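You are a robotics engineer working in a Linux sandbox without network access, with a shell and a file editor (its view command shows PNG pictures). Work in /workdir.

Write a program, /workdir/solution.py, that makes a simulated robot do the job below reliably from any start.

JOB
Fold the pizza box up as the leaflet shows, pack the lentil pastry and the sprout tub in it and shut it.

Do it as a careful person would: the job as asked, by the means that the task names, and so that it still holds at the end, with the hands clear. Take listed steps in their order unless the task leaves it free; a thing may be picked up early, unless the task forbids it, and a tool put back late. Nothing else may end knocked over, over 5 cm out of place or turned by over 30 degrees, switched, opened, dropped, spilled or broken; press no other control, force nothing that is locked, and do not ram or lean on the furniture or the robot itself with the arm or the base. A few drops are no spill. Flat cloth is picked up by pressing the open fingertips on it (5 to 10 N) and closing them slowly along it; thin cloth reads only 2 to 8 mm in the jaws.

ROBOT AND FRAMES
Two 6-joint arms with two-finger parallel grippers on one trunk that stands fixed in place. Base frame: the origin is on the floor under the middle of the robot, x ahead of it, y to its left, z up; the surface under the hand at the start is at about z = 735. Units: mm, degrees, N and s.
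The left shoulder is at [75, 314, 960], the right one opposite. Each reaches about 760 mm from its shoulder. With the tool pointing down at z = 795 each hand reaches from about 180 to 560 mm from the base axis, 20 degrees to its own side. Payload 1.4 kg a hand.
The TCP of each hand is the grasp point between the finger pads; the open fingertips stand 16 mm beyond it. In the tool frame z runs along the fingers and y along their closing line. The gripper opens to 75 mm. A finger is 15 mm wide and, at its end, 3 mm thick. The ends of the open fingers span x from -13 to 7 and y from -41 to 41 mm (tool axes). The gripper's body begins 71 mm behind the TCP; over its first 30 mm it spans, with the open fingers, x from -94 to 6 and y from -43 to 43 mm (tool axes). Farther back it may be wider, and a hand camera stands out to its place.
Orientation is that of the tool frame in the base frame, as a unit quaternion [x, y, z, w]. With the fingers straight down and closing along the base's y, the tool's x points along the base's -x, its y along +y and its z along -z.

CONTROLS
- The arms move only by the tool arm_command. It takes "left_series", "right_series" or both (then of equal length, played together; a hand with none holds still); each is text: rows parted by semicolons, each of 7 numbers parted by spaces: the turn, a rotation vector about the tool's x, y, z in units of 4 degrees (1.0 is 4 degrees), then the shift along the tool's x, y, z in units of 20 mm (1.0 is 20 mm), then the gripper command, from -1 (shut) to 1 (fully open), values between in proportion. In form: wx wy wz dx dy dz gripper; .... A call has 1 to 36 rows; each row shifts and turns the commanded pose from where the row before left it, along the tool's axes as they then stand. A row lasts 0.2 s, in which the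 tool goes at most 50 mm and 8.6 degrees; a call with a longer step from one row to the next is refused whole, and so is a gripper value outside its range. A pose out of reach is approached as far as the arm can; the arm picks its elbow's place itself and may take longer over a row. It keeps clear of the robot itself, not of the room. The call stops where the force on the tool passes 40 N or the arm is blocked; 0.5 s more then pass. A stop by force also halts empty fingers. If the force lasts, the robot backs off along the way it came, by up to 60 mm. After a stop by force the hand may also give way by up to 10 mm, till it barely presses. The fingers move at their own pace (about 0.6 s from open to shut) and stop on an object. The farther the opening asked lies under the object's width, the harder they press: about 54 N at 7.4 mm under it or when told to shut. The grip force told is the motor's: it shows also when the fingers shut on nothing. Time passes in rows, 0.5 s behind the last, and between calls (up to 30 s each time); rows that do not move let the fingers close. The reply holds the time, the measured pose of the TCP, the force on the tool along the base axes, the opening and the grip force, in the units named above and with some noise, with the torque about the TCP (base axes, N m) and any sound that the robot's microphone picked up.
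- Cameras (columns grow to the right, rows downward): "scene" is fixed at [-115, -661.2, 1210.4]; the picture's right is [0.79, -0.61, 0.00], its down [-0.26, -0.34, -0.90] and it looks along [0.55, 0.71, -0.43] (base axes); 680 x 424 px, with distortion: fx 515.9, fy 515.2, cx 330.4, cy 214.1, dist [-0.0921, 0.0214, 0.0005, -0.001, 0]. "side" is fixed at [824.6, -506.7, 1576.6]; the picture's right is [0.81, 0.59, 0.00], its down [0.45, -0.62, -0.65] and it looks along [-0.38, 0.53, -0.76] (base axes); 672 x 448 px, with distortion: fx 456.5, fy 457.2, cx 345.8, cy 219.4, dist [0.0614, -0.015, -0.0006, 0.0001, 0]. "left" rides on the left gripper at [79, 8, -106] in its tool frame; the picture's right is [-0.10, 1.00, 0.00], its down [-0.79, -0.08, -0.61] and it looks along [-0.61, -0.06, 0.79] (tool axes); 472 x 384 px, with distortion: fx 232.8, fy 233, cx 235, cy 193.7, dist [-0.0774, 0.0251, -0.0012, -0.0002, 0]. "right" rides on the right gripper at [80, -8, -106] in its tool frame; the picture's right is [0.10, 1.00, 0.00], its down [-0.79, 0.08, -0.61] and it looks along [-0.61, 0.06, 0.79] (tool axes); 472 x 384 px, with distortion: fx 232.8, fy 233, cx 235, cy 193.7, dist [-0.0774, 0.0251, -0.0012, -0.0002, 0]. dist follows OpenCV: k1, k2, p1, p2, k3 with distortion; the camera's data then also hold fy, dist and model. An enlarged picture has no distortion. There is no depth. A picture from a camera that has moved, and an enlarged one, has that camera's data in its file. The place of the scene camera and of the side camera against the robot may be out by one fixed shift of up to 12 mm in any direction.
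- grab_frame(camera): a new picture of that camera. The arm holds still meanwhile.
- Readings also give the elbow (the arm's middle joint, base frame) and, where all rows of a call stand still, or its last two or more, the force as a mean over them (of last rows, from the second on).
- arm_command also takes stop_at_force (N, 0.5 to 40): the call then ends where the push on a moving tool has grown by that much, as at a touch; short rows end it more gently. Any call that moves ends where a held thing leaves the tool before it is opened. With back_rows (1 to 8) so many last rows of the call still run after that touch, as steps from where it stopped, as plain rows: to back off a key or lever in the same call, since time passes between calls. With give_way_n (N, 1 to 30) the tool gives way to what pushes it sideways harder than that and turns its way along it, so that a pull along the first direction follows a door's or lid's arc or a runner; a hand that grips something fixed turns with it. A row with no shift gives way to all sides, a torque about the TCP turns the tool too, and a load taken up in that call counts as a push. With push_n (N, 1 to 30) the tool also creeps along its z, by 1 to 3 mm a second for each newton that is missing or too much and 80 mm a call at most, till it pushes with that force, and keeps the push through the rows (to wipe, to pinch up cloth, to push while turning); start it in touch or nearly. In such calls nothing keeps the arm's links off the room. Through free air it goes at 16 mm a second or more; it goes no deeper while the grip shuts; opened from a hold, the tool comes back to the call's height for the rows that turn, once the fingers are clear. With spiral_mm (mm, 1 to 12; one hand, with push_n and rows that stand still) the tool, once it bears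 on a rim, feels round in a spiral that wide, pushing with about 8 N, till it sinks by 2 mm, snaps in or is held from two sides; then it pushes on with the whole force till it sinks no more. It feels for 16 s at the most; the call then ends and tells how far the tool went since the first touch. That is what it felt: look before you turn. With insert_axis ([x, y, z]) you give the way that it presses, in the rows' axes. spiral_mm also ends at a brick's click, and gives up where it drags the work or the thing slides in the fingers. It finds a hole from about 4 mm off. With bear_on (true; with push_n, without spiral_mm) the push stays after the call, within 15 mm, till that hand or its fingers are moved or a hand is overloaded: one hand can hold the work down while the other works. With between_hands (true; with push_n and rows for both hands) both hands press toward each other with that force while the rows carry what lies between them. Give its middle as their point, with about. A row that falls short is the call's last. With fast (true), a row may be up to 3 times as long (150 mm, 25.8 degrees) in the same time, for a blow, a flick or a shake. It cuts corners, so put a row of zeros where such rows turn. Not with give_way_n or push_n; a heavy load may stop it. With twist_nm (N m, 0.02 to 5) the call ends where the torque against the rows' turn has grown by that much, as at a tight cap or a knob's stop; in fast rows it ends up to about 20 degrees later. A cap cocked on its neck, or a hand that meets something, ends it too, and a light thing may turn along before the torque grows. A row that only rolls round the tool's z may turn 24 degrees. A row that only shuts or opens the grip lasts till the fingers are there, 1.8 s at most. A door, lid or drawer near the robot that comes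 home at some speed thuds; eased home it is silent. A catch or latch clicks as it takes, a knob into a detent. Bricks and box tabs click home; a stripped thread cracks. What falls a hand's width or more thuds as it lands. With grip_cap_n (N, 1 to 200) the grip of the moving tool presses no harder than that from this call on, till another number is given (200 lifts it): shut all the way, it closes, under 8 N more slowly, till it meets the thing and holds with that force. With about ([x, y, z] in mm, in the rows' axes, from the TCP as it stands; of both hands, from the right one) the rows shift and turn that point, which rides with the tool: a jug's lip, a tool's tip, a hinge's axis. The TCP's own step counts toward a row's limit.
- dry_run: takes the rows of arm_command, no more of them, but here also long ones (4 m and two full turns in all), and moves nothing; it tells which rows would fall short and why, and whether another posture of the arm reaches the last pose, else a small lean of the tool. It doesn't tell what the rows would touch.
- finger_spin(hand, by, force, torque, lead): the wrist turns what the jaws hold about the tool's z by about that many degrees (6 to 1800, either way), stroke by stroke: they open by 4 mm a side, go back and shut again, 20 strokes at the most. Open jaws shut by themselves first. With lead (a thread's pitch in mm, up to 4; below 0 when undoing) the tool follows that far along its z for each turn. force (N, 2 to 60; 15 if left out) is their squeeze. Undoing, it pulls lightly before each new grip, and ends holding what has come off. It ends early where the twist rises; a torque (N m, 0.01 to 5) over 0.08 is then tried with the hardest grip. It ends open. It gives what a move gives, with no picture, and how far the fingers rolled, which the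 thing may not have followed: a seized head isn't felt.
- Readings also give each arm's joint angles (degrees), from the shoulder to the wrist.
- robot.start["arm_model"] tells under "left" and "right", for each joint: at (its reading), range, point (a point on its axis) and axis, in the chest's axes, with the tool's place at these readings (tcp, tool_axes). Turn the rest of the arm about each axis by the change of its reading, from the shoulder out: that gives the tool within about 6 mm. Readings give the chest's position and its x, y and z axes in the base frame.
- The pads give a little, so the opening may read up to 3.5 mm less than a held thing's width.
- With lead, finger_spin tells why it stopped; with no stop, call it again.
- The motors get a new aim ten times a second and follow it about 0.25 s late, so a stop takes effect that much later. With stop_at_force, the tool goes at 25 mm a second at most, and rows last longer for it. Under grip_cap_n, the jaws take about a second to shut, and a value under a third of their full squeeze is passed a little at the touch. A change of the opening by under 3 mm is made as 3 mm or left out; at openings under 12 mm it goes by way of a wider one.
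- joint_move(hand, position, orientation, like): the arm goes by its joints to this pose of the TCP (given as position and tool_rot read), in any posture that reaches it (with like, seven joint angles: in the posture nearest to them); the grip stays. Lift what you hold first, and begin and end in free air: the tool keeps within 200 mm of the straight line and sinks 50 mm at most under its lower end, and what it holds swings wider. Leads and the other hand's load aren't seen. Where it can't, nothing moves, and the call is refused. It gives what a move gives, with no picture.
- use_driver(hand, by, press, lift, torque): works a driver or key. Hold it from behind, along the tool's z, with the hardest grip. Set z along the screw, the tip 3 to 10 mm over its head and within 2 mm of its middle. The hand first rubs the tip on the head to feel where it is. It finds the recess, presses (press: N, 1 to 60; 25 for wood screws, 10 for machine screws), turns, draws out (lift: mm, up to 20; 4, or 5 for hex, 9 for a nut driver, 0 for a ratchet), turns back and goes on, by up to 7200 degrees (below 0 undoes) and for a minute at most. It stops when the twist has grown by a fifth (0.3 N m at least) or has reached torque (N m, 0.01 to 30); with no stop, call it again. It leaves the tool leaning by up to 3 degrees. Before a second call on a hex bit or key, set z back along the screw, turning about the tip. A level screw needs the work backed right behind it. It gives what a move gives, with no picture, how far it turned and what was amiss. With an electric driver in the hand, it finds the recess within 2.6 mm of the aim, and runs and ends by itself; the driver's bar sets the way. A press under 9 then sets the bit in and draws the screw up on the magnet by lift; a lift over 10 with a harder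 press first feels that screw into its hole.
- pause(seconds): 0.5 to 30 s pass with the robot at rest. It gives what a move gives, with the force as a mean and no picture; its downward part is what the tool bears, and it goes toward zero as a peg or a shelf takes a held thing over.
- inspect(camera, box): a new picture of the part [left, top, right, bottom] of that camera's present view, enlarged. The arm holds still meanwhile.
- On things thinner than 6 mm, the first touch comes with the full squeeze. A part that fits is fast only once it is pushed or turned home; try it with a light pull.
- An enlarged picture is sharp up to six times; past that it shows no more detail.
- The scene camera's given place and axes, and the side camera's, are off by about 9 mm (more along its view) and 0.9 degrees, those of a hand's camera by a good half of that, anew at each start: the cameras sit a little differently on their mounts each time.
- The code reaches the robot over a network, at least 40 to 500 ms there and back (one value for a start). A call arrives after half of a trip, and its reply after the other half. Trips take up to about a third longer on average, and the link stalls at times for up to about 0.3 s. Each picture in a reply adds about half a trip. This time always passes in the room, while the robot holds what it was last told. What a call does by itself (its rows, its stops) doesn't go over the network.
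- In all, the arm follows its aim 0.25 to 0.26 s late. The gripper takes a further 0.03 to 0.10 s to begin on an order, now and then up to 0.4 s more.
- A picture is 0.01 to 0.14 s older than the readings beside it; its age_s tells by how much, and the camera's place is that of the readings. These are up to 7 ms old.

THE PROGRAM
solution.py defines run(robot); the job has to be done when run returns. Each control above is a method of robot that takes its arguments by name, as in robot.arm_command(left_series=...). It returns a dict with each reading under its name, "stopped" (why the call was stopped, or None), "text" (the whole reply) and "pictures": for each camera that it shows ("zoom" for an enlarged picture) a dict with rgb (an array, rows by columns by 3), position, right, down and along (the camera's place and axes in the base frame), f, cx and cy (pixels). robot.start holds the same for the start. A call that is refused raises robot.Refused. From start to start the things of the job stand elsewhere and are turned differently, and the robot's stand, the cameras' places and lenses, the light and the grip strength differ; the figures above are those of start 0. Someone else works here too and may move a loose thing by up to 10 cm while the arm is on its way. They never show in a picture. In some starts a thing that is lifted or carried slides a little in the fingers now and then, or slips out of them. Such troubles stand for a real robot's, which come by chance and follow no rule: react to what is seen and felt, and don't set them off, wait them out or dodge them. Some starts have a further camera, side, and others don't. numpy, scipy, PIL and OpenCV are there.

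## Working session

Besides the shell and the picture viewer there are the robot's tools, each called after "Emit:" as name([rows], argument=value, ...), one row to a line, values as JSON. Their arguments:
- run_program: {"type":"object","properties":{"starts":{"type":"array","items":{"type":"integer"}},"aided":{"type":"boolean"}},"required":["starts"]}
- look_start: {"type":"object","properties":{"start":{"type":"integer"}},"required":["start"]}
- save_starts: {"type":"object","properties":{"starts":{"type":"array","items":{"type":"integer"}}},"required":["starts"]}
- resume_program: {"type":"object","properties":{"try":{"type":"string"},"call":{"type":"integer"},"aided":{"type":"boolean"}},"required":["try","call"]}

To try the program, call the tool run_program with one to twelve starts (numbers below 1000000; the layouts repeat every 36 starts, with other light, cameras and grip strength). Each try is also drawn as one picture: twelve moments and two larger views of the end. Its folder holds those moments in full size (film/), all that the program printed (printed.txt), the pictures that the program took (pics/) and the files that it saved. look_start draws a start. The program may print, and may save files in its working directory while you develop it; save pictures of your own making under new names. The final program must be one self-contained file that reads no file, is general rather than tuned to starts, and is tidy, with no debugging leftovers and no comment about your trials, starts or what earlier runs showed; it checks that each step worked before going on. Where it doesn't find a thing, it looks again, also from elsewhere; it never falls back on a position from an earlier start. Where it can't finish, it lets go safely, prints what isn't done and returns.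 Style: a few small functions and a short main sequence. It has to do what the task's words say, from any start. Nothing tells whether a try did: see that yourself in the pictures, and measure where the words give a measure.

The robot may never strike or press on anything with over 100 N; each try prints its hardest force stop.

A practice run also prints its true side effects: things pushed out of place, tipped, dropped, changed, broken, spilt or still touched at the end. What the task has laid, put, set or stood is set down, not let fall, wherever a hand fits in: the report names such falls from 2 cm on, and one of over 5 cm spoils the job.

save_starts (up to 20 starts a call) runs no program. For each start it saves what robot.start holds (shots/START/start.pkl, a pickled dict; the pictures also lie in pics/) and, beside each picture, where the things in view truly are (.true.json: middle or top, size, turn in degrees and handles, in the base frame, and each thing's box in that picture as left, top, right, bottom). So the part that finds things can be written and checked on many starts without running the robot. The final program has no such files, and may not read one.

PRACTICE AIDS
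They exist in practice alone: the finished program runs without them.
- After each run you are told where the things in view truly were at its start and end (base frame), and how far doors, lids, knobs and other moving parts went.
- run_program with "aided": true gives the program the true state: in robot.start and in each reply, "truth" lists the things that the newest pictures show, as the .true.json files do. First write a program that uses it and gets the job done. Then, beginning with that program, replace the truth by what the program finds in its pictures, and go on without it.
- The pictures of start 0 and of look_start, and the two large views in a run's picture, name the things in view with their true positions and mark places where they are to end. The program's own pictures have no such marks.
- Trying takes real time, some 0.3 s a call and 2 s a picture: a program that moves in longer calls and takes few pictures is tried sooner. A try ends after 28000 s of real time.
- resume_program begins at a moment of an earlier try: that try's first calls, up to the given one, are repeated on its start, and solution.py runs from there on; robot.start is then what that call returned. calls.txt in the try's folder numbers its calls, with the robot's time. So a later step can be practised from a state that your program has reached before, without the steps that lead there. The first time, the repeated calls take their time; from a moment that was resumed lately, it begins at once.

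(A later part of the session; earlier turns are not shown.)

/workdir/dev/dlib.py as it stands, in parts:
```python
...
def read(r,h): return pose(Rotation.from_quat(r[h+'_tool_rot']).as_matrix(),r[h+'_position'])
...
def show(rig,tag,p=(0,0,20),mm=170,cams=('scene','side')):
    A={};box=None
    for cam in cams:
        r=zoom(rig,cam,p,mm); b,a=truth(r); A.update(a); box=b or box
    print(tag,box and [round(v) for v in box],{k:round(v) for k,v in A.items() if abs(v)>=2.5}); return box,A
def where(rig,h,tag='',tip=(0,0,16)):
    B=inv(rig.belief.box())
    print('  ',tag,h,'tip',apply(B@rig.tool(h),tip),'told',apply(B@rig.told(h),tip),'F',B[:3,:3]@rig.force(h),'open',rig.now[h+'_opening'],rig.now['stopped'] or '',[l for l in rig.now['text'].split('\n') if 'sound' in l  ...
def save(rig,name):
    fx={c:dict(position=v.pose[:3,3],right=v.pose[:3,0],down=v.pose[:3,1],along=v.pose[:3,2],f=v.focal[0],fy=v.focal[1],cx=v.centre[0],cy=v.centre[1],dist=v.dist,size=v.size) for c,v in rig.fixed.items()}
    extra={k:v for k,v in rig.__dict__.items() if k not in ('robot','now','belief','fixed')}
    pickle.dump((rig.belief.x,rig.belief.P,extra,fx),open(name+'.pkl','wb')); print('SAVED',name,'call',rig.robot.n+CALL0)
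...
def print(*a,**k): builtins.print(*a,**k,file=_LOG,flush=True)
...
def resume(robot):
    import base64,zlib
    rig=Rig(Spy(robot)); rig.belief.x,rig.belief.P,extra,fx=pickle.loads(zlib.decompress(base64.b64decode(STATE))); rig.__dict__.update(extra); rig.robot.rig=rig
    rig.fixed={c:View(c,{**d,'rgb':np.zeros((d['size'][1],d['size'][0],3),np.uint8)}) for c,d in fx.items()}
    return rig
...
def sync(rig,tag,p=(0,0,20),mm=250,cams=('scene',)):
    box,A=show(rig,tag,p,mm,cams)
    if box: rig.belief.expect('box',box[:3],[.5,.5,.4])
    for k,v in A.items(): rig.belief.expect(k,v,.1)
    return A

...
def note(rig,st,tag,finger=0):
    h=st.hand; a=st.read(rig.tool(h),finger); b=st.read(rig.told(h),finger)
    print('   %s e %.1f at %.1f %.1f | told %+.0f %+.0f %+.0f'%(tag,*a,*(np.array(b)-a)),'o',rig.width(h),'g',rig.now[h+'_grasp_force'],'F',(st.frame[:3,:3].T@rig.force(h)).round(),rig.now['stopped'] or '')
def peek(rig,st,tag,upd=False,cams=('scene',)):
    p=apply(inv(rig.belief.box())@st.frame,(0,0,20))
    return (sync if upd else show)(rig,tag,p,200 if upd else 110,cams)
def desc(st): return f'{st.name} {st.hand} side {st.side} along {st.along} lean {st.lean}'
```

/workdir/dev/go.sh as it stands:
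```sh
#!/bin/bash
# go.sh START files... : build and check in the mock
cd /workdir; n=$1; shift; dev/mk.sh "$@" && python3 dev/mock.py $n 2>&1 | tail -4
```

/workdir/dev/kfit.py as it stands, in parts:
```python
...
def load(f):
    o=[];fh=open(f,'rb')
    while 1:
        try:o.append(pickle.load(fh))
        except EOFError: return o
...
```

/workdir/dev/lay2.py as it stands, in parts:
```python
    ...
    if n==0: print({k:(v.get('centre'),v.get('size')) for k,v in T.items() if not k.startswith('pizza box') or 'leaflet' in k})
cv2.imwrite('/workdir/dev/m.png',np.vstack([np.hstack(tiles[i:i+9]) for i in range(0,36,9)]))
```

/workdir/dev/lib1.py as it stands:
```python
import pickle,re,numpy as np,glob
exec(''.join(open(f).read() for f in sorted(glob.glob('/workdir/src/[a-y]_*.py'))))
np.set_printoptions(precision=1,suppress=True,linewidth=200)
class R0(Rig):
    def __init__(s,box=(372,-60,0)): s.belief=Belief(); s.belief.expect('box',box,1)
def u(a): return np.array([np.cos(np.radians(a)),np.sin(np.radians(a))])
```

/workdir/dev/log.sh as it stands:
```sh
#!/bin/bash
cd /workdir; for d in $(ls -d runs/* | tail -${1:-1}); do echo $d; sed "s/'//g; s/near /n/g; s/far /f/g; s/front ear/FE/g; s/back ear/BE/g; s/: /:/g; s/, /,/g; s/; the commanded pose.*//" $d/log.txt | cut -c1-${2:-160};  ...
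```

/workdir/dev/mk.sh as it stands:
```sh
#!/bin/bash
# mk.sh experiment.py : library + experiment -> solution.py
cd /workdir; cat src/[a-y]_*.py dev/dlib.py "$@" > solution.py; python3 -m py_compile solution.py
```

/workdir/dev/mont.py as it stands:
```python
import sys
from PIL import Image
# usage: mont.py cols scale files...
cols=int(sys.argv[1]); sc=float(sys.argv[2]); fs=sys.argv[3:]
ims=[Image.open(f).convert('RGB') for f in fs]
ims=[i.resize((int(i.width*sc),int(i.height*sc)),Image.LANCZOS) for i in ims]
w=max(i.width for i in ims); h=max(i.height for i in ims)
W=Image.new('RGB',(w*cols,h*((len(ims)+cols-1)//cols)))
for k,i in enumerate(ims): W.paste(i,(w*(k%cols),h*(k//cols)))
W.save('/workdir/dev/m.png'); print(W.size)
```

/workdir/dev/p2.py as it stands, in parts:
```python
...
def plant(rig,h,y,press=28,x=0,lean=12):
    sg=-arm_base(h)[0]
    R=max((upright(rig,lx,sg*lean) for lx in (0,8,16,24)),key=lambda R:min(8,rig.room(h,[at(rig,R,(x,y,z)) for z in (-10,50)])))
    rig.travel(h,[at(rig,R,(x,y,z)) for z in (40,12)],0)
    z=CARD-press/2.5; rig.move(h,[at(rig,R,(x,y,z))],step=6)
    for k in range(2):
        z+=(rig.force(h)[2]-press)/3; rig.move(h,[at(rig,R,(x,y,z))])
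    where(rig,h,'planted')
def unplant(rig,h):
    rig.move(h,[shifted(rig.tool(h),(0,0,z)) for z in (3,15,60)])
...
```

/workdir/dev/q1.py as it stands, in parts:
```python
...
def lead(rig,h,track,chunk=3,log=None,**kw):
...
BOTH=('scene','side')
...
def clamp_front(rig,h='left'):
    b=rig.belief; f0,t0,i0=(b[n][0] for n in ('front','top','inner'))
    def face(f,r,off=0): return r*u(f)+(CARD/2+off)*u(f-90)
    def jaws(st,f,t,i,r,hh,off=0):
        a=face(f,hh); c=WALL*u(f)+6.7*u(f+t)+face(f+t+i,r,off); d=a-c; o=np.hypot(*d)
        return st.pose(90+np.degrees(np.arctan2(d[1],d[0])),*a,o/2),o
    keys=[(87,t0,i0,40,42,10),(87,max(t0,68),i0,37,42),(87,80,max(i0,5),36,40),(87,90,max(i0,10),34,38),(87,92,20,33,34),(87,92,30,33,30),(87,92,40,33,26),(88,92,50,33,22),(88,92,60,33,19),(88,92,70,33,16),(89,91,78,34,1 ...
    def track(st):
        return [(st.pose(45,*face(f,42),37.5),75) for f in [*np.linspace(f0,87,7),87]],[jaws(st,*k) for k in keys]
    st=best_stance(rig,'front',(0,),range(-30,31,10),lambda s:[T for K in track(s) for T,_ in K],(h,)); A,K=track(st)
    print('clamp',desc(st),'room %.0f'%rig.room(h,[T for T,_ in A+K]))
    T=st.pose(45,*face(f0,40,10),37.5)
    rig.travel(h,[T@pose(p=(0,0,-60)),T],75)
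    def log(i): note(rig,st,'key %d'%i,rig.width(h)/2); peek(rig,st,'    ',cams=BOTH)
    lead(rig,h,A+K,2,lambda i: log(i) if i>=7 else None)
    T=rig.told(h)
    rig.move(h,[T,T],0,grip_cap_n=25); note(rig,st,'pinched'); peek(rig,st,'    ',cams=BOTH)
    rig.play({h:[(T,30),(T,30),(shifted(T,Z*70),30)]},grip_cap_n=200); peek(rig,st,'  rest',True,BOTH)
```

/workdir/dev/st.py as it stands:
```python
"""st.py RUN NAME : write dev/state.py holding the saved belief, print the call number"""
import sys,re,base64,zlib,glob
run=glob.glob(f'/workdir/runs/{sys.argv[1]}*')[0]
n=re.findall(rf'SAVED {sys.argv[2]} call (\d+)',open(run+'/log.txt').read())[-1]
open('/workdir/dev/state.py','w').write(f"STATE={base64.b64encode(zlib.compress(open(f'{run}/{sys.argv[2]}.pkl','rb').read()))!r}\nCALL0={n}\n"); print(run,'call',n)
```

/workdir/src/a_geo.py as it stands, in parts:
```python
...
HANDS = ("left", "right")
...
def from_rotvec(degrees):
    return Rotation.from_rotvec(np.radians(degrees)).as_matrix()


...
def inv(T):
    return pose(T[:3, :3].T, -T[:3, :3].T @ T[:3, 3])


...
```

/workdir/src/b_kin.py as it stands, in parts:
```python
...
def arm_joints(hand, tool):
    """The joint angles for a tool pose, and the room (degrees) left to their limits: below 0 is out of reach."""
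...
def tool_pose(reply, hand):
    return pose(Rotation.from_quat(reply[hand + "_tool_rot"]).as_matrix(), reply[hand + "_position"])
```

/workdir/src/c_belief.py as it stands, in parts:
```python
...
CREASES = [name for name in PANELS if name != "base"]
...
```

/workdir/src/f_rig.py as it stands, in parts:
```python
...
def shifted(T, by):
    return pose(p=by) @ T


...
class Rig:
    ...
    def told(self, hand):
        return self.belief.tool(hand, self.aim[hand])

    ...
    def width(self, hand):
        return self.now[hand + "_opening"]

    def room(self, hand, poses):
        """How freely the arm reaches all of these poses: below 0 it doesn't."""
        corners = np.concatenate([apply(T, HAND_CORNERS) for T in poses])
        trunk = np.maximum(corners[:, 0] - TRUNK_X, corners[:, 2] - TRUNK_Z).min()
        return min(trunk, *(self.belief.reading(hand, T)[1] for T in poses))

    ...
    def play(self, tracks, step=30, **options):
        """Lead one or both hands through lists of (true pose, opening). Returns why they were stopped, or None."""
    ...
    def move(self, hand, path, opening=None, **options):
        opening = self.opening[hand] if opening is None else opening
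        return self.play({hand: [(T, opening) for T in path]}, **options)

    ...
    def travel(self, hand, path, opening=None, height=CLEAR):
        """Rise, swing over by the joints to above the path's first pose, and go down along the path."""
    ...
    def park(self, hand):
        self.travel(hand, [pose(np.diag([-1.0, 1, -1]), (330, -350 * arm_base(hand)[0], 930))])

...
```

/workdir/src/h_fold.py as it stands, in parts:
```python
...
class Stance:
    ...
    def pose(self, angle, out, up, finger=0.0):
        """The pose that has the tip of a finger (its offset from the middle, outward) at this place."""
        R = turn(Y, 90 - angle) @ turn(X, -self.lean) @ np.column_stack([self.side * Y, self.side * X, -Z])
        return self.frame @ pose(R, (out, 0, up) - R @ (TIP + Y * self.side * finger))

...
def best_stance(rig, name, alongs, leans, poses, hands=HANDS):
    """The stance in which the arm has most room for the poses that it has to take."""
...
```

Emit:
resume_program(try="040_start32", call=303, aided=true)

```text
start 32: the program ran to its end; ended at 564 s after 91 calls; force stops 1, the hardest at 47 N; side effects: none; picture: runs/043_start32/film.png
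truly, at the start (base frame, mm): pizza box middle [417.0, -25.0, 736.0], turned 175.0 degrees; lentil pastry middle [325.0, 228.0, 749.0], turned -87.0 degrees; pizza box inside top [417.0, -26.0, 738.0], turned 175.0 degrees; sprout tub middle [452.0, 219.0, 752.0], turned -93.0 degrees; pizza box right back ear middle [297.0, -129.0, 736.0], turned to 0.0 degrees (shut 90.0, open 0.0); pizza box right side middle [307.0, -14.0, 736.0], turned to 0.0 degrees (shut 90.0, open 0.0); pizza box back wall middle [407.0, -140.0, 736.0], turned to -0.0 degrees (shut 90.0, open 0.0); pizza box right lid wing middle [296.0, -244.0, 736.0], turned to 0.0 degrees (shut 90.0, open 0.0); pizza box right front ear middle [318.0, 102.0, 736.0], turned to -0.0 degrees (shut 90.0, open 0.0); pizza box inner wall middle [433.0, 145.0, 736.0], turned to 0.0 degrees (shut 90.0, open 0.0); pizza box lid middle [396.0, -250.0, 736.0], turned to 0.0 degrees (shut 90.0, open 0.0); pizza box front wall middle [428.0, 91.0, 736.0], turned to -0.0 degrees (shut 90.0, open 0.0); pizza box wall top middle [431.0, 118.0, 736.0], turned to -0.0 degrees (shut 90.0, open 0.0); pizza box left back ear middle [517.0, -150.0, 736.0], turned to 0.0 degrees (shut 90.0, open 0.0); pizza box left side middle [528.0, -35.0, 736.0], turned to 0.0 degrees (shut 90.0, open 0.0); pizza box left lid wing middle [496.0, -263.0, 736.0], turned to 0.0 degrees (shut 90.0, open 0.0)
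truly, at the end (base frame, mm): pizza box middle [363.0, -68.0, 736.0], turned -178.0 degrees; lentil pastry middle [325.0, 228.0, 749.0], turned -87.0 degrees; pizza box inside top [363.0, -70.0, 738.0], turned -178.0 degrees; sprout tub middle [452.0, 219.0, 752.0], turned -93.0 degrees; pizza box lid flap middle [373.0, -400.0, 737.0], turned to 0.1 degrees (shut 90.0, open 0.0); pizza box lid middle [370.0, -294.0, 737.0], turned to -0.0 degrees (shut 90.0, open 0.0); pizza box right lid wing middle [269.0, -301.0, 737.0], turned to 0.2 degrees (shut 90.0, open 0.0); pizza box left lid wing middle [471.0, -295.0, 737.0], turned to 0.4 degrees (shut 90.0, open 0.0); pizza box right back ear middle [302.0, -158.0, 764.0], turned to 90.0 degrees (shut 90.0, open 0.0); pizza box back wall middle [367.0, -184.0, 737.0], turned to 0.0 degrees (shut 90.0, open 0.0); pizza box left back ear middle [428.0, -154.0, 763.0], turned to 91.8 degrees (shut 90.0, open 0.0); pizza box right side middle [273.0, -71.0, 760.0], turned to 81.3 degrees (shut 90.0, open 0.0); pizza box wall top middle [359.0, 52.0, 777.0], turned to 63.4 degrees (shut 90.0, open 0.0); pizza box inner wall middle [360.0, 40.0, 801.0], turned to 1.9 degrees (shut 90.0, open 0.0); pizza box left side middle [452.0, -66.0, 761.0], turned to 83.9 degrees (shut 90.0, open 0.0); pizza box front wall middle [360.0, 38.0, 755.0], turned to 51.5 degrees (shut 90.0, open 0.0)
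truly, parts that move: pizza box right back ear turns from 90 (shut) to 0 (open) degrees: 0 at the start, -1.4 to 160.3 on the way, 90 at the end; pizza box right side turns from 90 (shut) to 0 (open) degrees: 0 at the start, 0 to 122.6 on the way, 81.3 at the end; pizza box back wall turns from 90 (shut) to 0 (open) degrees: -0 at the start, -2.6 to 0.3 on the way, 0 at the end; pizza box right lid wing turns from 90 (shut) to 0 (open) degrees: 0 at the start, 0 to 0.2 on the way, 0.2 at the end; pizza box right front ear turns from 90 (shut) to 0 (open) degrees: -0 at the start, -1 to 161.8 on the way, 94.4 at the end; pizza box inner wall turns from 90 (shut) to 0 (open) degrees: 0 at the start, -1.1 to 14 on the way, 1.9 at the end; pizza box lid turns from 90 (shut) to 0 (open) degrees: 0 at the start, -0.2 to 2.1 on the way, -0 at the end; pizza box front wall turns from 90 (shut) to 0 (open) degrees: -0 at the start, -0.7 to 91.1 on the way, 51.5 at the end
```

```bash
cd /workdir; dev/log.sh 1 150
```

```text
runs/043_start32
start [369,-65,3,736,0] {fBE:92,nBE:90,far:84,near:81,fFE:90,nFE:92}
   down e 90.3 at 105.4 -4.5 | told -0 -1 +0 o 0.0 g 44.1 F [2. 4. 2.] 
   bit e 92.5 at 97.9 5.0 | told -3 -11 +3 o 0.0 g 43.6 F [ 2. -3. -1.] 
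   key e 93.2 at 82.6 47.8 | told -3 -14 +5 o 0.0 g 43.7 F [ 4. -1. -1.] 
    [369,-64,3,736,0] {inner:9,top:10,fBE:92,nBE:90,front:22,far:84,near:81,fFE:90,nFE:92}
   key e 95.2 at 44.8 80.8 | told -5 -22 +1 o 0.0 g 43.6 F [8. 1. 6.] 
    [369,-64,3,736,0] {inner:14,top:16,fBE:92,nBE:90,front:46,far:84,near:81,fFE:90,nFE:92}
   key e 92.1 at -10.6 82.2 | told -2 -10 +1 o 0.0 g 43.8 F [4. 3. 2.] 
    [369,-64,3,736,0] {inner:9,top:35,front:76,fBE:92,nBE:90,fFE:90,nFE:92,far:84,near:81}
  rest [368,-64,3,736,0] {fBE:92,top:18,nBE:90,far:84,near:81,front:36,fFE:90,nFE:92}
SAVED raised call 324
crease_top room 3.982959060398457
   astride e 55.7 at 40.0 31.4 | told -0 +2 +1 o 29.9 g 0.1 F [3. 3. 2.] 
   gripped e 55.3 at 39.6 31.3 | told +0 +2 +1 o 2.2 g 57.0 F [-0.  1.  1.] 
  gripped [367,-65,2,737,0] {top:18,front:36,nFE:92,fFE:90,near:81,far:84,nBE:90,fBE:92}
   key e 71.9 at 37.5 31.0 | told +1 +5 -0 o 2.2 g 57.0 F [3. 1. 4.] 
    [367,-65,2,737,0] {inner:3,top:34,front:35,nFE:92,fFE:90,near:81,far:84,nBE:90,fBE:92}
   key e 95.1 at 38.2 28.2 | told +2 +7 -1 o 2.2 g 57.4 F [4. 1. 4.] 
    [367,-66,2,737,1] {inner:5,top:61,front:30,nFE:92,fFE:90,near:81,far:84,nBE:90,fBE:92}
   key e 119.4 at 42.9 22.8 | told +1 +5 -0 o 2.2 g 57.7 F [4. 1. 3.] 
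    [364,-63,2,737,0] {inner:5,top:92,front:22,nFE:92,fFE:90,near:81,far:84,nBE:90,fBE:92}
   key e 138.1 at 43.6 22.8 | told -0 +3 -3 o 2.2 g 57.5 F [-2. -1.  4.] 
    [364,-60,1,737,0] {inner:5,top:110,front:23,nFE:92,fFE:90,near:81,far:84,nBE:90,fBE:92}
  back [364,-71,2,739,1] {inner:3,top:71,front:39,nFE:92,fFE:90,near:81,far:84,nBE:90,fBE:92}
  rest [364,-71,2,736,0] {top:63,front:36,fFE:90,nFE:92,far:84,near:81,fBE:92,nBE:90}
SAVED creased call 348
   planted right tip [ -1.1 -28.1  -1.1] told [ -0.  -30.  -13.3] F [ 2.2 -9.5 25.8] open 0.0  
held [364,-70,2,736,0] {fBE:92,nBE:90,far:84,near:81,fFE:90,nFE:92,front:36,top:63}
clamp front left side 1 along 0 lean 0 room 43
   key 7 e 47.1 at 6.0 42.4 | told -2 -7 +3 o 74.9 g 0.1 F [ 2. -2. -1.] 
     [364,-69,2,736,0] {top:63,front:81,fBE:92,fFE:90,nFE:92,nBE:90,far:84,near:81}
   key 9 e 57.6 at -3.3 50.1 | told +1 +2 -5 o 47.9 g 0.0 F [ 1. -3.  4.] 
     [363,-69,2,736,0] {top:62,front:86,fBE:92,fFE:94,nFE:96,nBE:90,far:84,near:81}
   key 11 e 76.3 at -7.0 46.6 | told +3 +10 -12 o 41.4 g 0.1 F [ 4.  0. 18.] 
     [363,-69,2,736,0] {top:75,front:91,fFE:100,fBE:92,nFE:105,nBE:90,far:86,near:85}
   key 13 e 79.7 at -4.9 39.2 | told +5 +16 -20 o 37.8 g 0.1 F [ 1. -1. 28.] 
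     [363,-69,2,736,0] {top:92,front:91,fFE:100,fBE:92,nFE:107,nBE:90,far:90,near:90}
   # 74 stopped in row 3 (left hand):the force on the tool passed its limit at 47 N (the readings are from after the stop)
   key 15 e 79.2 at -8.3 46.1 | told +0 +0 +0 o 31.7 g 0.1 F [ 0. -4. 17.] stopped in row 3 (left hand):the force on the tool passed its limit at 47 N
     [363,-69,2,736,0] {top:88,front:91,fFE:99,fBE:92,nFE:105,nBE:90,far:90,near:89}
   pinched e 82.5 at -10.7 45.9 | told -3 -13 +3 o 0.0 g 43.8 F [ 6. -2. 14.] 
     [363,-69,2,736,0] {top:90,front:91,fFE:106,nFE:105,fBE:92,nBE:90,far:90,near:89}
  rest [363,-69,2,736,0] {fBE:92,nBE:90,top:63,far:84,near:81,front:52,fFE:94,nFE:94}
end [363,-68,2,736,0] {nBE:90,fBE:92,near:81,top:63,far:84,front:52}
SAVED front call 394
```

```bash
cd /workdir; cat > dev/fric.py <<'E'
exec(open('/workdir/dev/lib1.py').read())
import matplotlib; matplotlib.use('Agg'); import matplotlib.pyplot as plt
D=[]
for f in sorted(glob.glob('runs/0[34]*/raw.pkl')):
    fh=open(f,'rb'); prev=None
    while True:
        try: aim,r,kw=pickle.load(fh)
        except Exception: break
        for h in HANDS:
            if h+'_series' not in kw or r['stopped']: continue
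            rows=[np.array(x.split(),float) for x in kw[h+'_series'].split(';')]
            T=aim[h]; qa=arm_joints(h,T)[0]; Q=[qa]
            for w in rows[::-1]:
                T=T@inv(pose(from_rotvec(w[:3]*4),w[3:6]*20)); Q.append(arm_joints(h,T)[0])
            qr=arm_joints(h,tool_pose(r,h))[0]
            D.append((qa-qr,qa-Q[min(3,len(Q)-1)],np.linalg.norm(r[h+'_force']),h=='left',qa-Q[-1]))
L,M,F,H,A=map(np.array,zip(*D)); print(len(L))
fig,ax=plt.subplots(2,3,figsize=(11,6))
for j,a in enumerate(ax.ravel()):
    m=F<8; a.scatter(np.arcsinh(M[m,j]),L[m,j],s=4,c=np.where(H[m],'r','b')); a.set_ylim(-3,3); a.grid(); a.set_title(f'J{j+1}')
plt.tight_layout(); plt.savefig('dev/m.png',dpi=80)
E
python3 dev/fric.py
```

```text
Traceback (most recent call last):
  File "/workdir/dev/fric.py", line 2, in <module>
    import matplotlib; matplotlib.use('Agg'); import matplotlib.pyplot as plt
    ^^^^^^^^^^^^^^^^^
ModuleNotFoundError: No module named 'matplotlib'
```

View /workdir/dev/m.png

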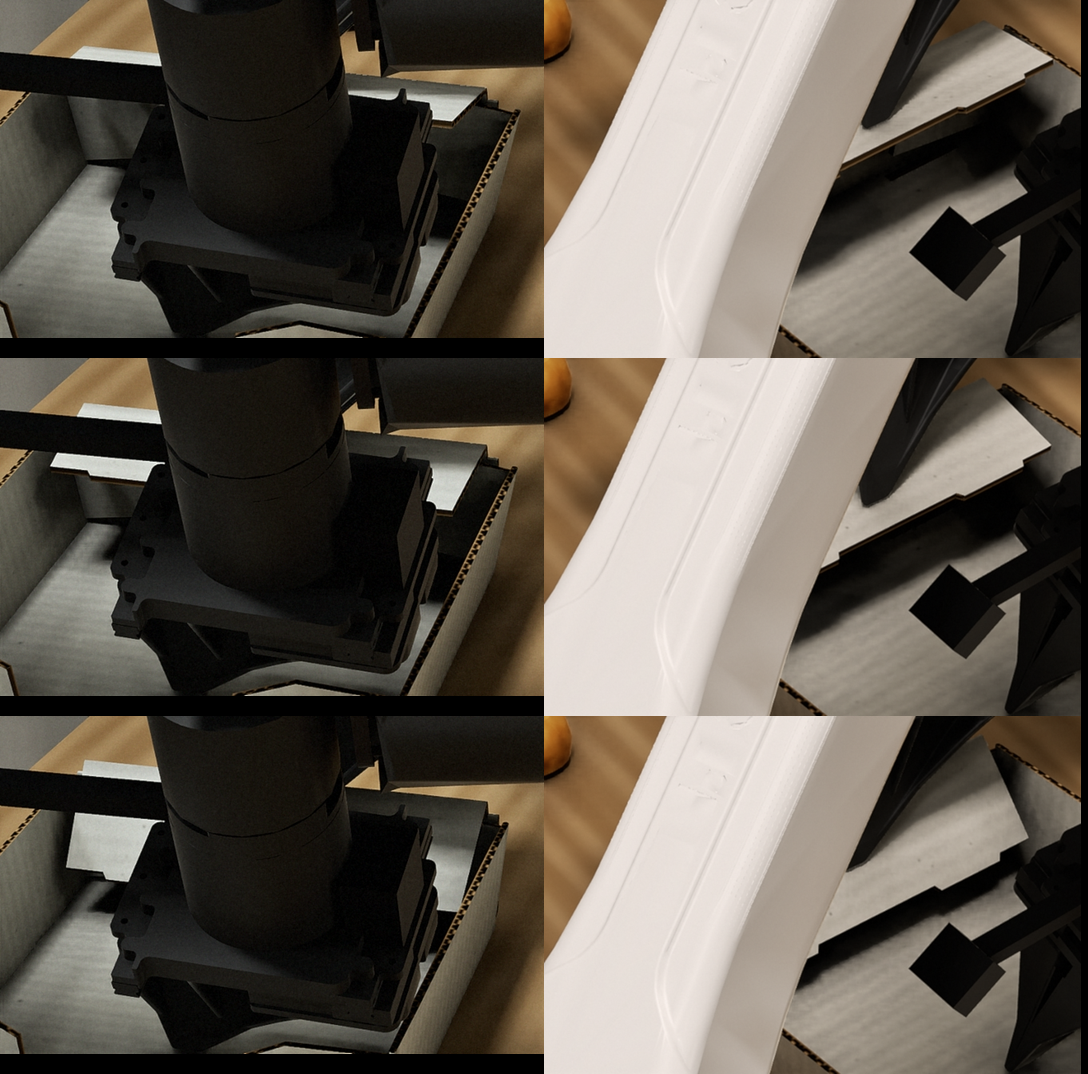

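```bash
cd /workdir; sed -i '/matplotlib/d; /^fig,ax/,$d' dev/fric.py; cat >> dev/fric.py <<'E'
for j in range(6):
    s=''
    for lo,hi in ((-99,-6),(-6,-2),(-2,-.5),(-.5,-.05),(-.05,.05),(.05,.5),(.5,2),(2,6),(6,99)):
        m=(F<7)&(M[:,j]>=lo)&(M[:,j]<hi); s+=' %5.2f±%.2f'%(np.median(L[m,j]),np.percentile(abs(L[m,j]-np.median(L[m,j])),68)) if m.sum()>3 else '     -     '
    print('J%d'%(j+1),s)
E
python3 dev/fric.py
```

```text
735
J1      -       0.04±0.32 -0.00±0.25 -0.00±0.13  0.05±0.19  0.02±0.11  0.01±0.19  0.09±0.21  0.22±0.28
J2  -0.16±0.42 -0.18±0.57 -0.21±0.48 -0.04±0.14  0.03±0.27 -0.04±0.19  0.15±0.48 -0.04±0.27  0.10±0.49
J3  -0.05±1.32 -0.12±0.63 -0.08±0.44 -0.10±0.33  0.07±0.38  0.09±0.60  0.01±0.50 -0.03±0.68 -0.07±0.97
J4  -0.10±0.75 -0.10±0.45  0.11±0.47 -0.09±0.46 -0.02±0.33  0.04±0.54  0.01±0.43  0.14±0.95  0.21±0.71
J5   0.14±0.47  0.19±0.59 -0.14±0.14 -0.00±0.30  0.05±0.34  0.08±0.15  0.15±0.75  0.02±1.39  0.45±0.69
J6  -0.21±0.31  0.02±0.61 -0.06±0.27  0.01±0.22  0.08±0.29  0.11±0.23  0.18±0.43  0.28±0.50  0.20±0.34
```

```bash
cd /workdir; python3 - <<'E'
s=open('dev/q1.py').read()
a=s.index("    keys=[(87,t0"); b=s.index("    T=rig.told(h)\n    rig.move(h,[T,T],0,grip")
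s=s[:a]+'''    keys=[(76,t0,i0,40,29,14),(77,t0,i0,36,29,3),(78,72,3,34,29),(80,80,4,34,29),(82,86,6,34,29),(84,90,10,34,29),(84,91,20,33,28),(85,92,30,33,26),(85,92,40,33,24),(86,92,50,33,21),(87,92,60,33,18),(88,92,70,33,16),(89,91,78,34,14)]
    def track(st):
        return [(st.pose(32,*face(f,29),37.5),75) for f in np.linspace(f0,76,4)],[jaws(st,*k) for k in keys]
    st=best_stance(rig,'front',(0,),range(-30,31,10),lambda s:[T for K in track(s) for T,_ in K],(h,)); A,K=track(st)
    print('clamp',desc(st),'room %.0f'%rig.room(h,[T for T,_ in A+K]),[(round(st.read(T)[0]),round(o)) for T,o in K])
    T=st.pose(32,*face(f0,29,6),37.5)
    rig.travel(h,[shifted(T@pose(p=(0,0,-60)),Z*5),T],75)
    def log(i): note(rig,st,'key %d'%(i-len(A)),rig.width(h)/2); peek(rig,st,'    ',cams=BOTH)
    lead(rig,h,A+K,1,lambda i: log(i) if i>=3 and i%2==0 else None)
'''+s[b:]
open('dev/q1.py','w').write(s)
s=open('dev/dlib.py').read()
s=s.replace("print(tag,box and [round(v) for v in box],{k:round(v) for k,v in A.items() if abs(v)>=2.5}); return box,A",
"""box=box and [round(v,1) for v in box]; last=globals().setdefault('LAST',{}); new={k:round(A[k]) for k in CREASES if k in A and abs(A[k]-last.get(k,0))>=1.5}; last.update(new)
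    moved=box and np.abs(np.subtract(box,last.get('box',0))).max()>=1.5
    if moved: last['box']=box
    print(tag,[round(v) for v in box] if moved else '',new); return box,A""")
open('dev/dlib.py','w').write(s)
E
cat > dev/e22.py <<'E'
def run(robot):
    rig=resume(robot); sync(rig,'start',cams=BOTH)
    plant(rig,'right',-30,press=27,lean=20); sync(rig,'held',cams=BOTH); clamp_front(rig)
    unplant(rig,'right'); rig.park('right'); rig.park('left'); sync(rig,'end',cams=BOTH); save(rig,'front')
E
python3 dev/st.py 043 creased; dev/go.sh 32 dev/state.py dev/p2.py dev/q1.py dev/e22.py; grep -i room /tmp/mock/log.txt
```

```text
/workdir/runs/043_start32 call 348
mock ok 57 calls 46 s
clamp front left side 1 along 0 lean 0 room 27 [(21, 65), (30, 56), (40, 51), (49, 49), (57, 47), (65, 44), (70, 41), (76, 37), (80, 34), (82, 30), (84, 25), (85, 20), (86, 16)]
```

```bash
cd /workdir; sed -i 's/keys=\[(76,t0,i0,40,29,14),/keys=[/' dev/q1.py; dev/go.sh 32 dev/state.py dev/p2.py dev/q1.py dev/e22.py
```

```text
mock ok 54 calls 45 s
```

Emit:
resume_program(try="043_start32", call=348, aided=true)

```text
start 32: the program ran to its end; ended at 572 s after 58 calls; force stops 0; side effects: none; picture: runs/044_start32/film.png
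truly, at the start (base frame, mm): pizza box middle [417.0, -25.0, 736.0], turned 175.0 degrees; lentil pastry middle [325.0, 228.0, 749.0], turned -87.0 degrees; pizza box inside top [417.0, -26.0, 738.0], turned 175.0 degrees; sprout tub middle [452.0, 219.0, 752.0], turned -93.0 degrees; pizza box right back ear middle [297.0, -129.0, 736.0], turned to 0.0 degrees (shut 90.0, open 0.0); pizza box right side middle [307.0, -14.0, 736.0], turned to 0.0 degrees (shut 90.0, open 0.0); pizza box back wall middle [407.0, -140.0, 736.0], turned to -0.0 degrees (shut 90.0, open 0.0); pizza box right lid wing middle [296.0, -244.0, 736.0], turned to 0.0 degrees (shut 90.0, open 0.0); pizza box right front ear middle [318.0, 102.0, 736.0], turned to -0.0 degrees (shut 90.0, open 0.0); pizza box inner wall middle [433.0, 145.0, 736.0], turned to 0.0 degrees (shut 90.0, open 0.0); pizza box lid middle [396.0, -250.0, 736.0], turned to 0.0 degrees (shut 90.0, open 0.0); pizza box front wall middle [428.0, 91.0, 736.0], turned to -0.0 degrees (shut 90.0, open 0.0); pizza box wall top middle [431.0, 118.0, 736.0], turned to -0.0 degrees (shut 90.0, open 0.0); pizza box left back ear middle [517.0, -150.0, 736.0], turned to 0.0 degrees (shut 90.0, open 0.0); pizza box left side middle [528.0, -35.0, 736.0], turned to 0.0 degrees (shut 90.0, open 0.0); pizza box left lid wing middle [496.0, -263.0, 736.0], turned to 0.0 degrees (shut 90.0, open 0.0)
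truly, at the end (base frame, mm): pizza box middle [363.0, -62.0, 736.0], turned -179.0 degrees; lentil pastry middle [325.0, 228.0, 749.0], turned -87.0 degrees; pizza box inside top [363.0, -64.0, 738.0], turned -179.0 degrees; sprout tub middle [452.0, 219.0, 752.0], turned -93.0 degrees; pizza box lid flap middle [371.0, -394.0, 737.0], turned to 0.1 degrees (shut 90.0, open 0.0); pizza box lid middle [369.0, -288.0, 737.0], turned to -0.4 degrees (shut 90.0, open 0.0); pizza box right lid wing middle [268.0, -294.0, 737.0], turned to 0.2 degrees (shut 90.0, open 0.0); pizza box left lid wing middle [469.0, -289.0, 737.0], turned to 0.4 degrees (shut 90.0, open 0.0); pizza box right back ear middle [302.0, -152.0, 764.0], turned to 90.0 degrees (shut 90.0, open 0.0); pizza box back wall middle [366.0, -178.0, 737.0], turned to 0.3 degrees (shut 90.0, open 0.0); pizza box left back ear middle [427.0, -148.0, 763.0], turned to 91.8 degrees (shut 90.0, open 0.0); pizza box wall top middle [360.0, 58.0, 777.0], turned to 62.0 degrees (shut 90.0, open 0.0); pizza box right side middle [273.0, -64.0, 760.0], turned to 81.3 degrees (shut 90.0, open 0.0); pizza box inner wall middle [360.0, 35.0, 788.0], turned to 48.0 degrees (shut 90.0, open 0.0); pizza box front wall middle [360.0, 45.0, 755.0], turned to 51.4 degrees (shut 90.0, open 0.0); pizza box left side middle [452.0, -60.0, 761.0], turned to 83.9 degrees (shut 90.0, open 0.0)
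truly, parts that move: pizza box right back ear turns from 90 (shut) to 0 (open) degrees: 0 at the start, 0 to 90 on the way, 90 at the end; pizza box right side turns from 90 (shut) to 0 (open) degrees: 0 at the start, 0 to 91.7 on the way, 81.3 at the end; pizza box back wall turns from 90 (shut) to 0 (open) degrees: -0 at the start, -0 to 0.7 on the way, 0.3 at the end; pizza box right lid wing turns from 90 (shut) to 0 (open) degrees: 0 at the start, 0 to 0.2 on the way, 0.2 at the end; pizza box right front ear turns from 90 (shut) to 0 (open) degrees: -0 at the start, -0 to 110.5 on the way, 87.6 at the end; pizza box inner wall turns from 90 (shut) to 0 (open) degrees: 0 at the start, 0 to 91.5 on the way, 48 at the end; pizza box lid turns from 90 (shut) to 0 (open) degrees: 0 at the start, -0.4 to 0.3 on the way, -0.4 at the end; pizza box front wall turns from 90 (shut) to 0 (open) degrees: -0 at the start, -0 to 90.9 on the way, 51.4 at the end
```

```bash
cd /workdir; dev/log.sh 1 150
```

```text
runs/044_start32
start [364,-71,2,736,0] {front:36,top:63,inner:2,near:81,nBE:90,far:84,fBE:92}
   planted right tip [ -1.  -28.6  -1. ] told [  0.  -30.  -13.1] F [ 1.2 -7.8 24.4] open 0.0  
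held  {nFE:92,fFE:90}
clamp front left side 1 along 0 lean 0 room 34 [(30,56),(40,51),(49,49),(57,47),(65,44),(70,41),(76,37),(80,34),(82,30),(84,25),(85,20),(86,16)]
   key 0 e 30.7 at 7.3 29.8 | told -1 -3 +1 o 56.2 g 1.1 F [4. 0. 1.] 
     [364,-69,2,736,0] {front:76}
   key 2 e 48.4 at 4.9 29.5 | told +0 -1 -0 o 48.2 g 0.1 F [3. 2. 0.] 
      {front:81,top:75,nFE:96}
   key 4 e 63.2 at 0.5 30.7 | told +1 +4 -4 o 44.3 g 1.1 F [4. 4. 5.] 
      {front:90,top:79,inner:6,near:86,nFE:109,far:86,fFE:103}
   key 6 e 73.5 at 0.9 30.3 | told +3 +7 -10 o 37.4 g 0.1 F [ 6.  0. 14.] 
      {top:90,inner:8,near:92,far:91}
   key 8 e 78.4 at 2.4 24.1 | told +4 +12 -20 o 34.9 g 32.0 F [ 8. -1. 30.] 
      {top:82,inner:22}
   key 10 e 83.3 at 6.5 6.5 | told +2 +6 +1 o 22.7 g 28.6 F [5. 5. 0.] 
     [363,-64,2,737,0] {top:95,inner:64,near:90,nFE:90,fFE:90}
   pinched e 85.1 at -0.5 10.6 | told +0 +0 +3 o 16.2 g 21.6 F [ 1.  1. -8.] 
     [363,-62,1,737,0] {top:77,inner:92}
  rest  {front:51,top:62,inner:48,near:81,nFE:88,far:84,fFE:88}
end  {}
SAVED front call 406
```

```bash
cd /workdir; ls runs/044_start32/pics/*.png | tail -8; grep -n "sound\|click" runs/044_start32/spy.txt | head -3; python3 dev/mont.py 2 0.8 $(ls runs/044_start32/pics/*.png | tail -8 | head -4)
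```

```text
runs/044_start32/pics/441_zoom.png
runs/044_start32/pics/442_zoom.png
runs/044_start32/pics/445_zoom.png
runs/044_start32/pics/446_zoom.png
runs/044_start32/pics/448_zoom.png
runs/044_start32/pics/449_zoom.png
runs/044_start32/pics/457_zoom.png
runs/044_start32/pics/458_zoom.png
(1088, 716)
```

View /workdir/dev/m.png

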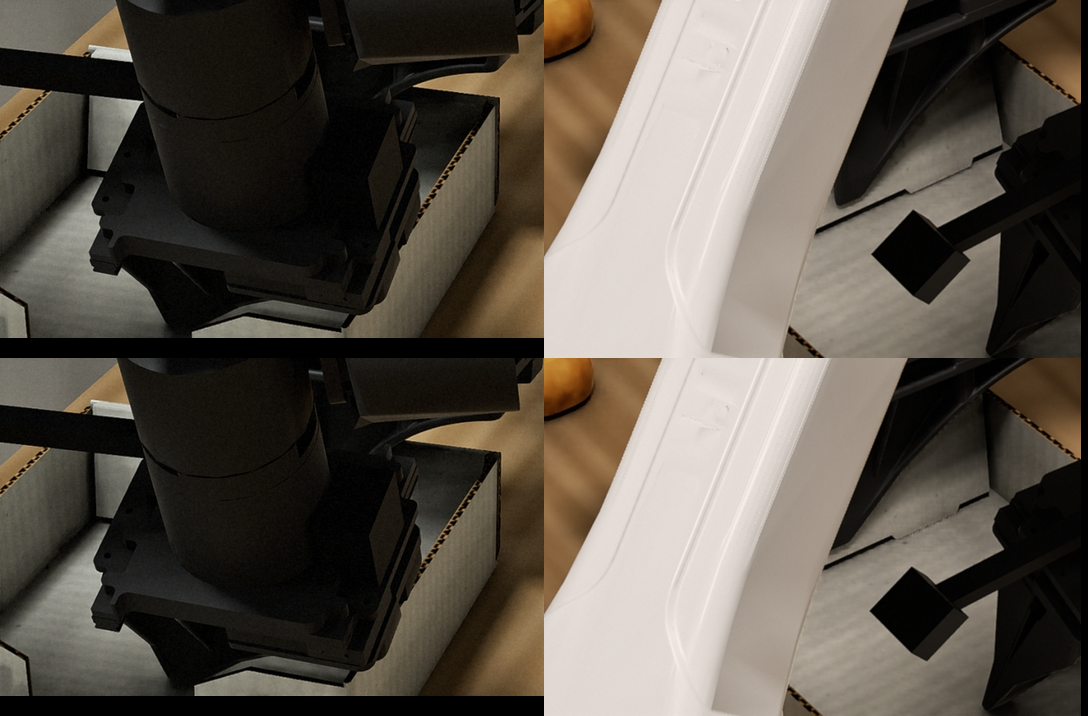

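```bash
cd /workdir; python3 - <<'E'
s=open('dev/q1.py').read()
a=s.index("    keys=[(77,t0"); b=s.index("    def track(st):\n        return [(st.pose(32")
s=s[:a]+'''    keys=[(77,t0,i0,36,29,3),(78,72,3,34,29),(80,80,4,34,29),(82,86,6,34,29),(84,90,10,34,29),(84,91,20,33,28),(85,92,30,33,26),(85,92,40,33,23),(86,92,50,33,20),(87,92,60,34,16),(88,92,70,35,13),(89,91,78,36,11.5)]
    keys=[(f,t,max(i,i0),*k) for f,t,i,*k in keys]
'''+s[b:]
s=s.replace("""    T=rig.told(h)
    rig.move(h,[T,T],0,grip_cap_n=25); note(rig,st,'pinched'); peek(rig,st,'    ',cams=BOTH)
    rig.play({h:[(T,30),(T,30),(shifted(T,Z*70),30)]},grip_cap_n=200)""","""    T=st.pose(91,-3.4,11)
    rig.move(h,[T,T],14); note(rig,st,'near'); peek(rig,st,'    ',cams=BOTH)
    rig.move(h,[T,T],0); note(rig,st,'pinched'); peek(rig,st,'    ',cams=BOTH)
    rig.move(h,[shifted(T,-5*Z)],0); note(rig,st,'down'); peek(rig,st,'    ',cams=BOTH)
    rig.play({h:[(T,30),(T,30),(shifted(T,Z*70),30)]},grip_cap_n=200)""")
open('dev/q1.py','w').write(s)
E
python3 dev/st.py 044 front; dev/go.sh 32 dev/state.py dev/p2.py dev/q1.py dev/e22.py; grep -i room /tmp/mock/log.txt
```

```text
/workdir/runs/044_start32 call 406
mock ok 60 calls 47 s
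clamp front left side 1 along 0 lean 0 room 35 [(59, 45), (70, 38), (79, 36), (87, 34), (93, 32), (91, 31), (90, 30), (84, 30), (81, 30), (81, 25), (82, 20), (84, 16)]
```

Emit:
resume_program(try="044_start32", call=406, aided=true)

```text
start 32: the program ran to its end; ended at 627 s after 65 calls; force stops 0; side effects: none; picture: runs/045_start32/film.png
truly, at the start (base frame, mm): pizza box middle [417.0, -25.0, 736.0], turned 175.0 degrees; lentil pastry middle [325.0, 228.0, 749.0], turned -87.0 degrees; pizza box inside top [417.0, -26.0, 738.0], turned 175.0 degrees; sprout tub middle [452.0, 219.0, 752.0], turned -93.0 degrees; pizza box right back ear middle [297.0, -129.0, 736.0], turned to 0.0 degrees (shut 90.0, open 0.0); pizza box right side middle [307.0, -14.0, 736.0], turned to 0.0 degrees (shut 90.0, open 0.0); pizza box back wall middle [407.0, -140.0, 736.0], turned to -0.0 degrees (shut 90.0, open 0.0); pizza box right lid wing middle [296.0, -244.0, 736.0], turned to 0.0 degrees (shut 90.0, open 0.0); pizza box right front ear middle [318.0, 102.0, 736.0], turned to -0.0 degrees (shut 90.0, open 0.0); pizza box inner wall middle [433.0, 145.0, 736.0], turned to 0.0 degrees (shut 90.0, open 0.0); pizza box lid middle [396.0, -250.0, 736.0], turned to 0.0 degrees (shut 90.0, open 0.0); pizza box front wall middle [428.0, 91.0, 736.0], turned to -0.0 degrees (shut 90.0, open 0.0); pizza box wall top middle [431.0, 118.0, 736.0], turned to -0.0 degrees (shut 90.0, open 0.0); pizza box left back ear middle [517.0, -150.0, 736.0], turned to 0.0 degrees (shut 90.0, open 0.0); pizza box left side middle [528.0, -35.0, 736.0], turned to 0.0 degrees (shut 90.0, open 0.0); pizza box left lid wing middle [496.0, -263.0, 736.0],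 turned to 0.0 degrees (shut 90.0, open 0.0)
truly, at the end (base frame, mm): pizza box middle [362.0, -58.0, 736.0], turned -179.0 degrees; lentil pastry middle [325.0, 228.0, 749.0], turned -87.0 degrees; pizza box inside top [362.0, -60.0, 738.0], turned -179.0 degrees; sprout tub middle [452.0, 219.0, 752.0], turned -93.0 degrees; pizza box lid flap middle [370.0, -391.0, 737.0], turned to 0.1 degrees (shut 90.0, open 0.0); pizza box lid middle [367.0, -285.0, 737.0], turned to -0.3 degrees (shut 90.0, open 0.0); pizza box right lid wing middle [267.0, -290.0, 737.0], turned to 0.2 degrees (shut 90.0, open 0.0); pizza box left lid wing middle [468.0, -285.0, 737.0], turned to 0.4 degrees (shut 90.0, open 0.0); pizza box back wall middle [365.0, -174.0, 737.0], turned to 0.2 degrees (shut 90.0, open 0.0); pizza box right back ear middle [304.0, -148.0, 761.0], turned to 90.0 degrees (shut 90.0, open 0.0); pizza box left back ear middle [424.0, -144.0, 761.0], turned to 91.8 degrees (shut 90.0, open 0.0); pizza box right side middle [275.0, -61.0, 761.0], turned to 88.7 degrees (shut 90.0, open 0.0); pizza box wall top middle [360.0, 30.0, 785.0], turned to 80.5 degrees (shut 90.0, open 0.0); pizza box left side middle [449.0, -56.0, 761.0], turned to 88.7 degrees (shut 90.0, open 0.0); pizza box front wall middle [360.0, 33.0, 761.0], turned to 89.5 degrees (shut 90.0, open 0.0); pizza box inner wall middle [360.0, 26.0, 762.0], turned to 98.5 degrees (shut 90.0, open 0.0)
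truly, parts that move: pizza box right back ear turns from 90 (shut) to 0 (open) degrees: 0 at the start, 0 to 90 on the way, 90 at the end; pizza box right side turns from 90 (shut) to 0 (open) degrees: 0 at the start, 0 to 91.7 on the way, 88.7 at the end; pizza box back wall turns from 90 (shut) to 0 (open) degrees: -0 at the start, -0 to 0.7 on the way, 0.2 at the end; pizza box right lid wing turns from 90 (shut) to 0 (open) degrees: 0 at the start, 0 to 0.2 on the way, 0.2 at the end; pizza box right front ear turns from 90 (shut) to 0 (open) degrees: -0 at the start, -0 to 110.5 on the way, 89.6 at the end; pizza box inner wall turns from 90 (shut) to 0 (open) degrees: 0 at the start, 0 to 108.3 on the way, 98.5 at the end; pizza box lid turns from 90 (shut) to 0 (open) degrees: 0 at the start, -0.4 to 0 on the way, -0.3 at the end; pizza box front wall turns from 90 (shut) to 0 (open) degrees: -0 at the start, -0 to 90.9 on the way, 89.5 at the end
```

```bash
cd /workdir; dev/log.sh 1 150
```

```text
runs/045_start32
start [363,-62,1,736,0] {front:51,top:62,inner:48,near:81,nBE:90,far:84,fBE:92}
   planted right tip [ -2.3 -28.3  -1.1] told [  0.  -30.  -11.3] F [-0.7 -7.5 22.9] open 0.0  
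held  {nFE:88,fFE:88}
clamp front left side 1 along 0 lean 0 room 35 [(59,45),(70,38),(79,36),(87,34),(93,32),(91,31),(90,30),(84,30),(81,30),(81,25),(82,20),(84,16)]
   key 0 e 59.2 at 8.1 31.9 | told -1 -1 +1 o 45.0 g 0.3 F [ 2.  1. -0.] 
     [362,-60,1,736,0] {front:76,top:55,inner:43,nFE:95}
   key 2 e 78.5 at 4.7 27.7 | told +1 +4 -1 o 35.3 g 0.7 F [2. 3. 3.] 
      {front:86,top:66,inner:59,near:90,far:86}
   key 4 e 92.3 at 4.0 27.5 | told +1 +4 -0 o 32.0 g 0.1 F [3. 3. 2.] 
      {top:73,inner:66,near:87,nFE:89}
   key 6 e 89.6 at 3.7 25.0 | told -0 +3 +2 o 30.2 g 0.3 F [-3. -4.  1.] 
      {top:76,far:88}
   key 8 e 80.2 at 3.0 20.1 | told +0 +3 +2 o 29.5 g 0.3 F [-2. -2.  1.] 
      {}
   key 10 e 82.0 at 2.1 14.7 | told +0 +3 -1 o 20.9 g 0.8 F [3. 3. 2.] 
      {front:88,top:86,inner:74,near:89,fFE:90}
   ne 89.7 at -8.0 15.5 | told +1 +5 -4 o 17.3 g 31.1 F [6. 1. 9.] 
      {front:91,top:80,inner:85,nFE:92}
   pinched e 91.2 at -3.8 15.3 | told -0 +0 -4 o 8.6 g 33.9 F [ 3. -3. 10.] 
      {top:72,inner:108,nFE:90}
   down e 91.2 at -3.7 14.4 | told -0 +0 -8 o 8.6 g 33.9 F [ 1. -5. 17.] 
      {}
   # 54 heard:click,click
  rest  {front:90,top:80,inner:98}
end [362,-58,1,736,0] {}
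SAVED front call 471
```

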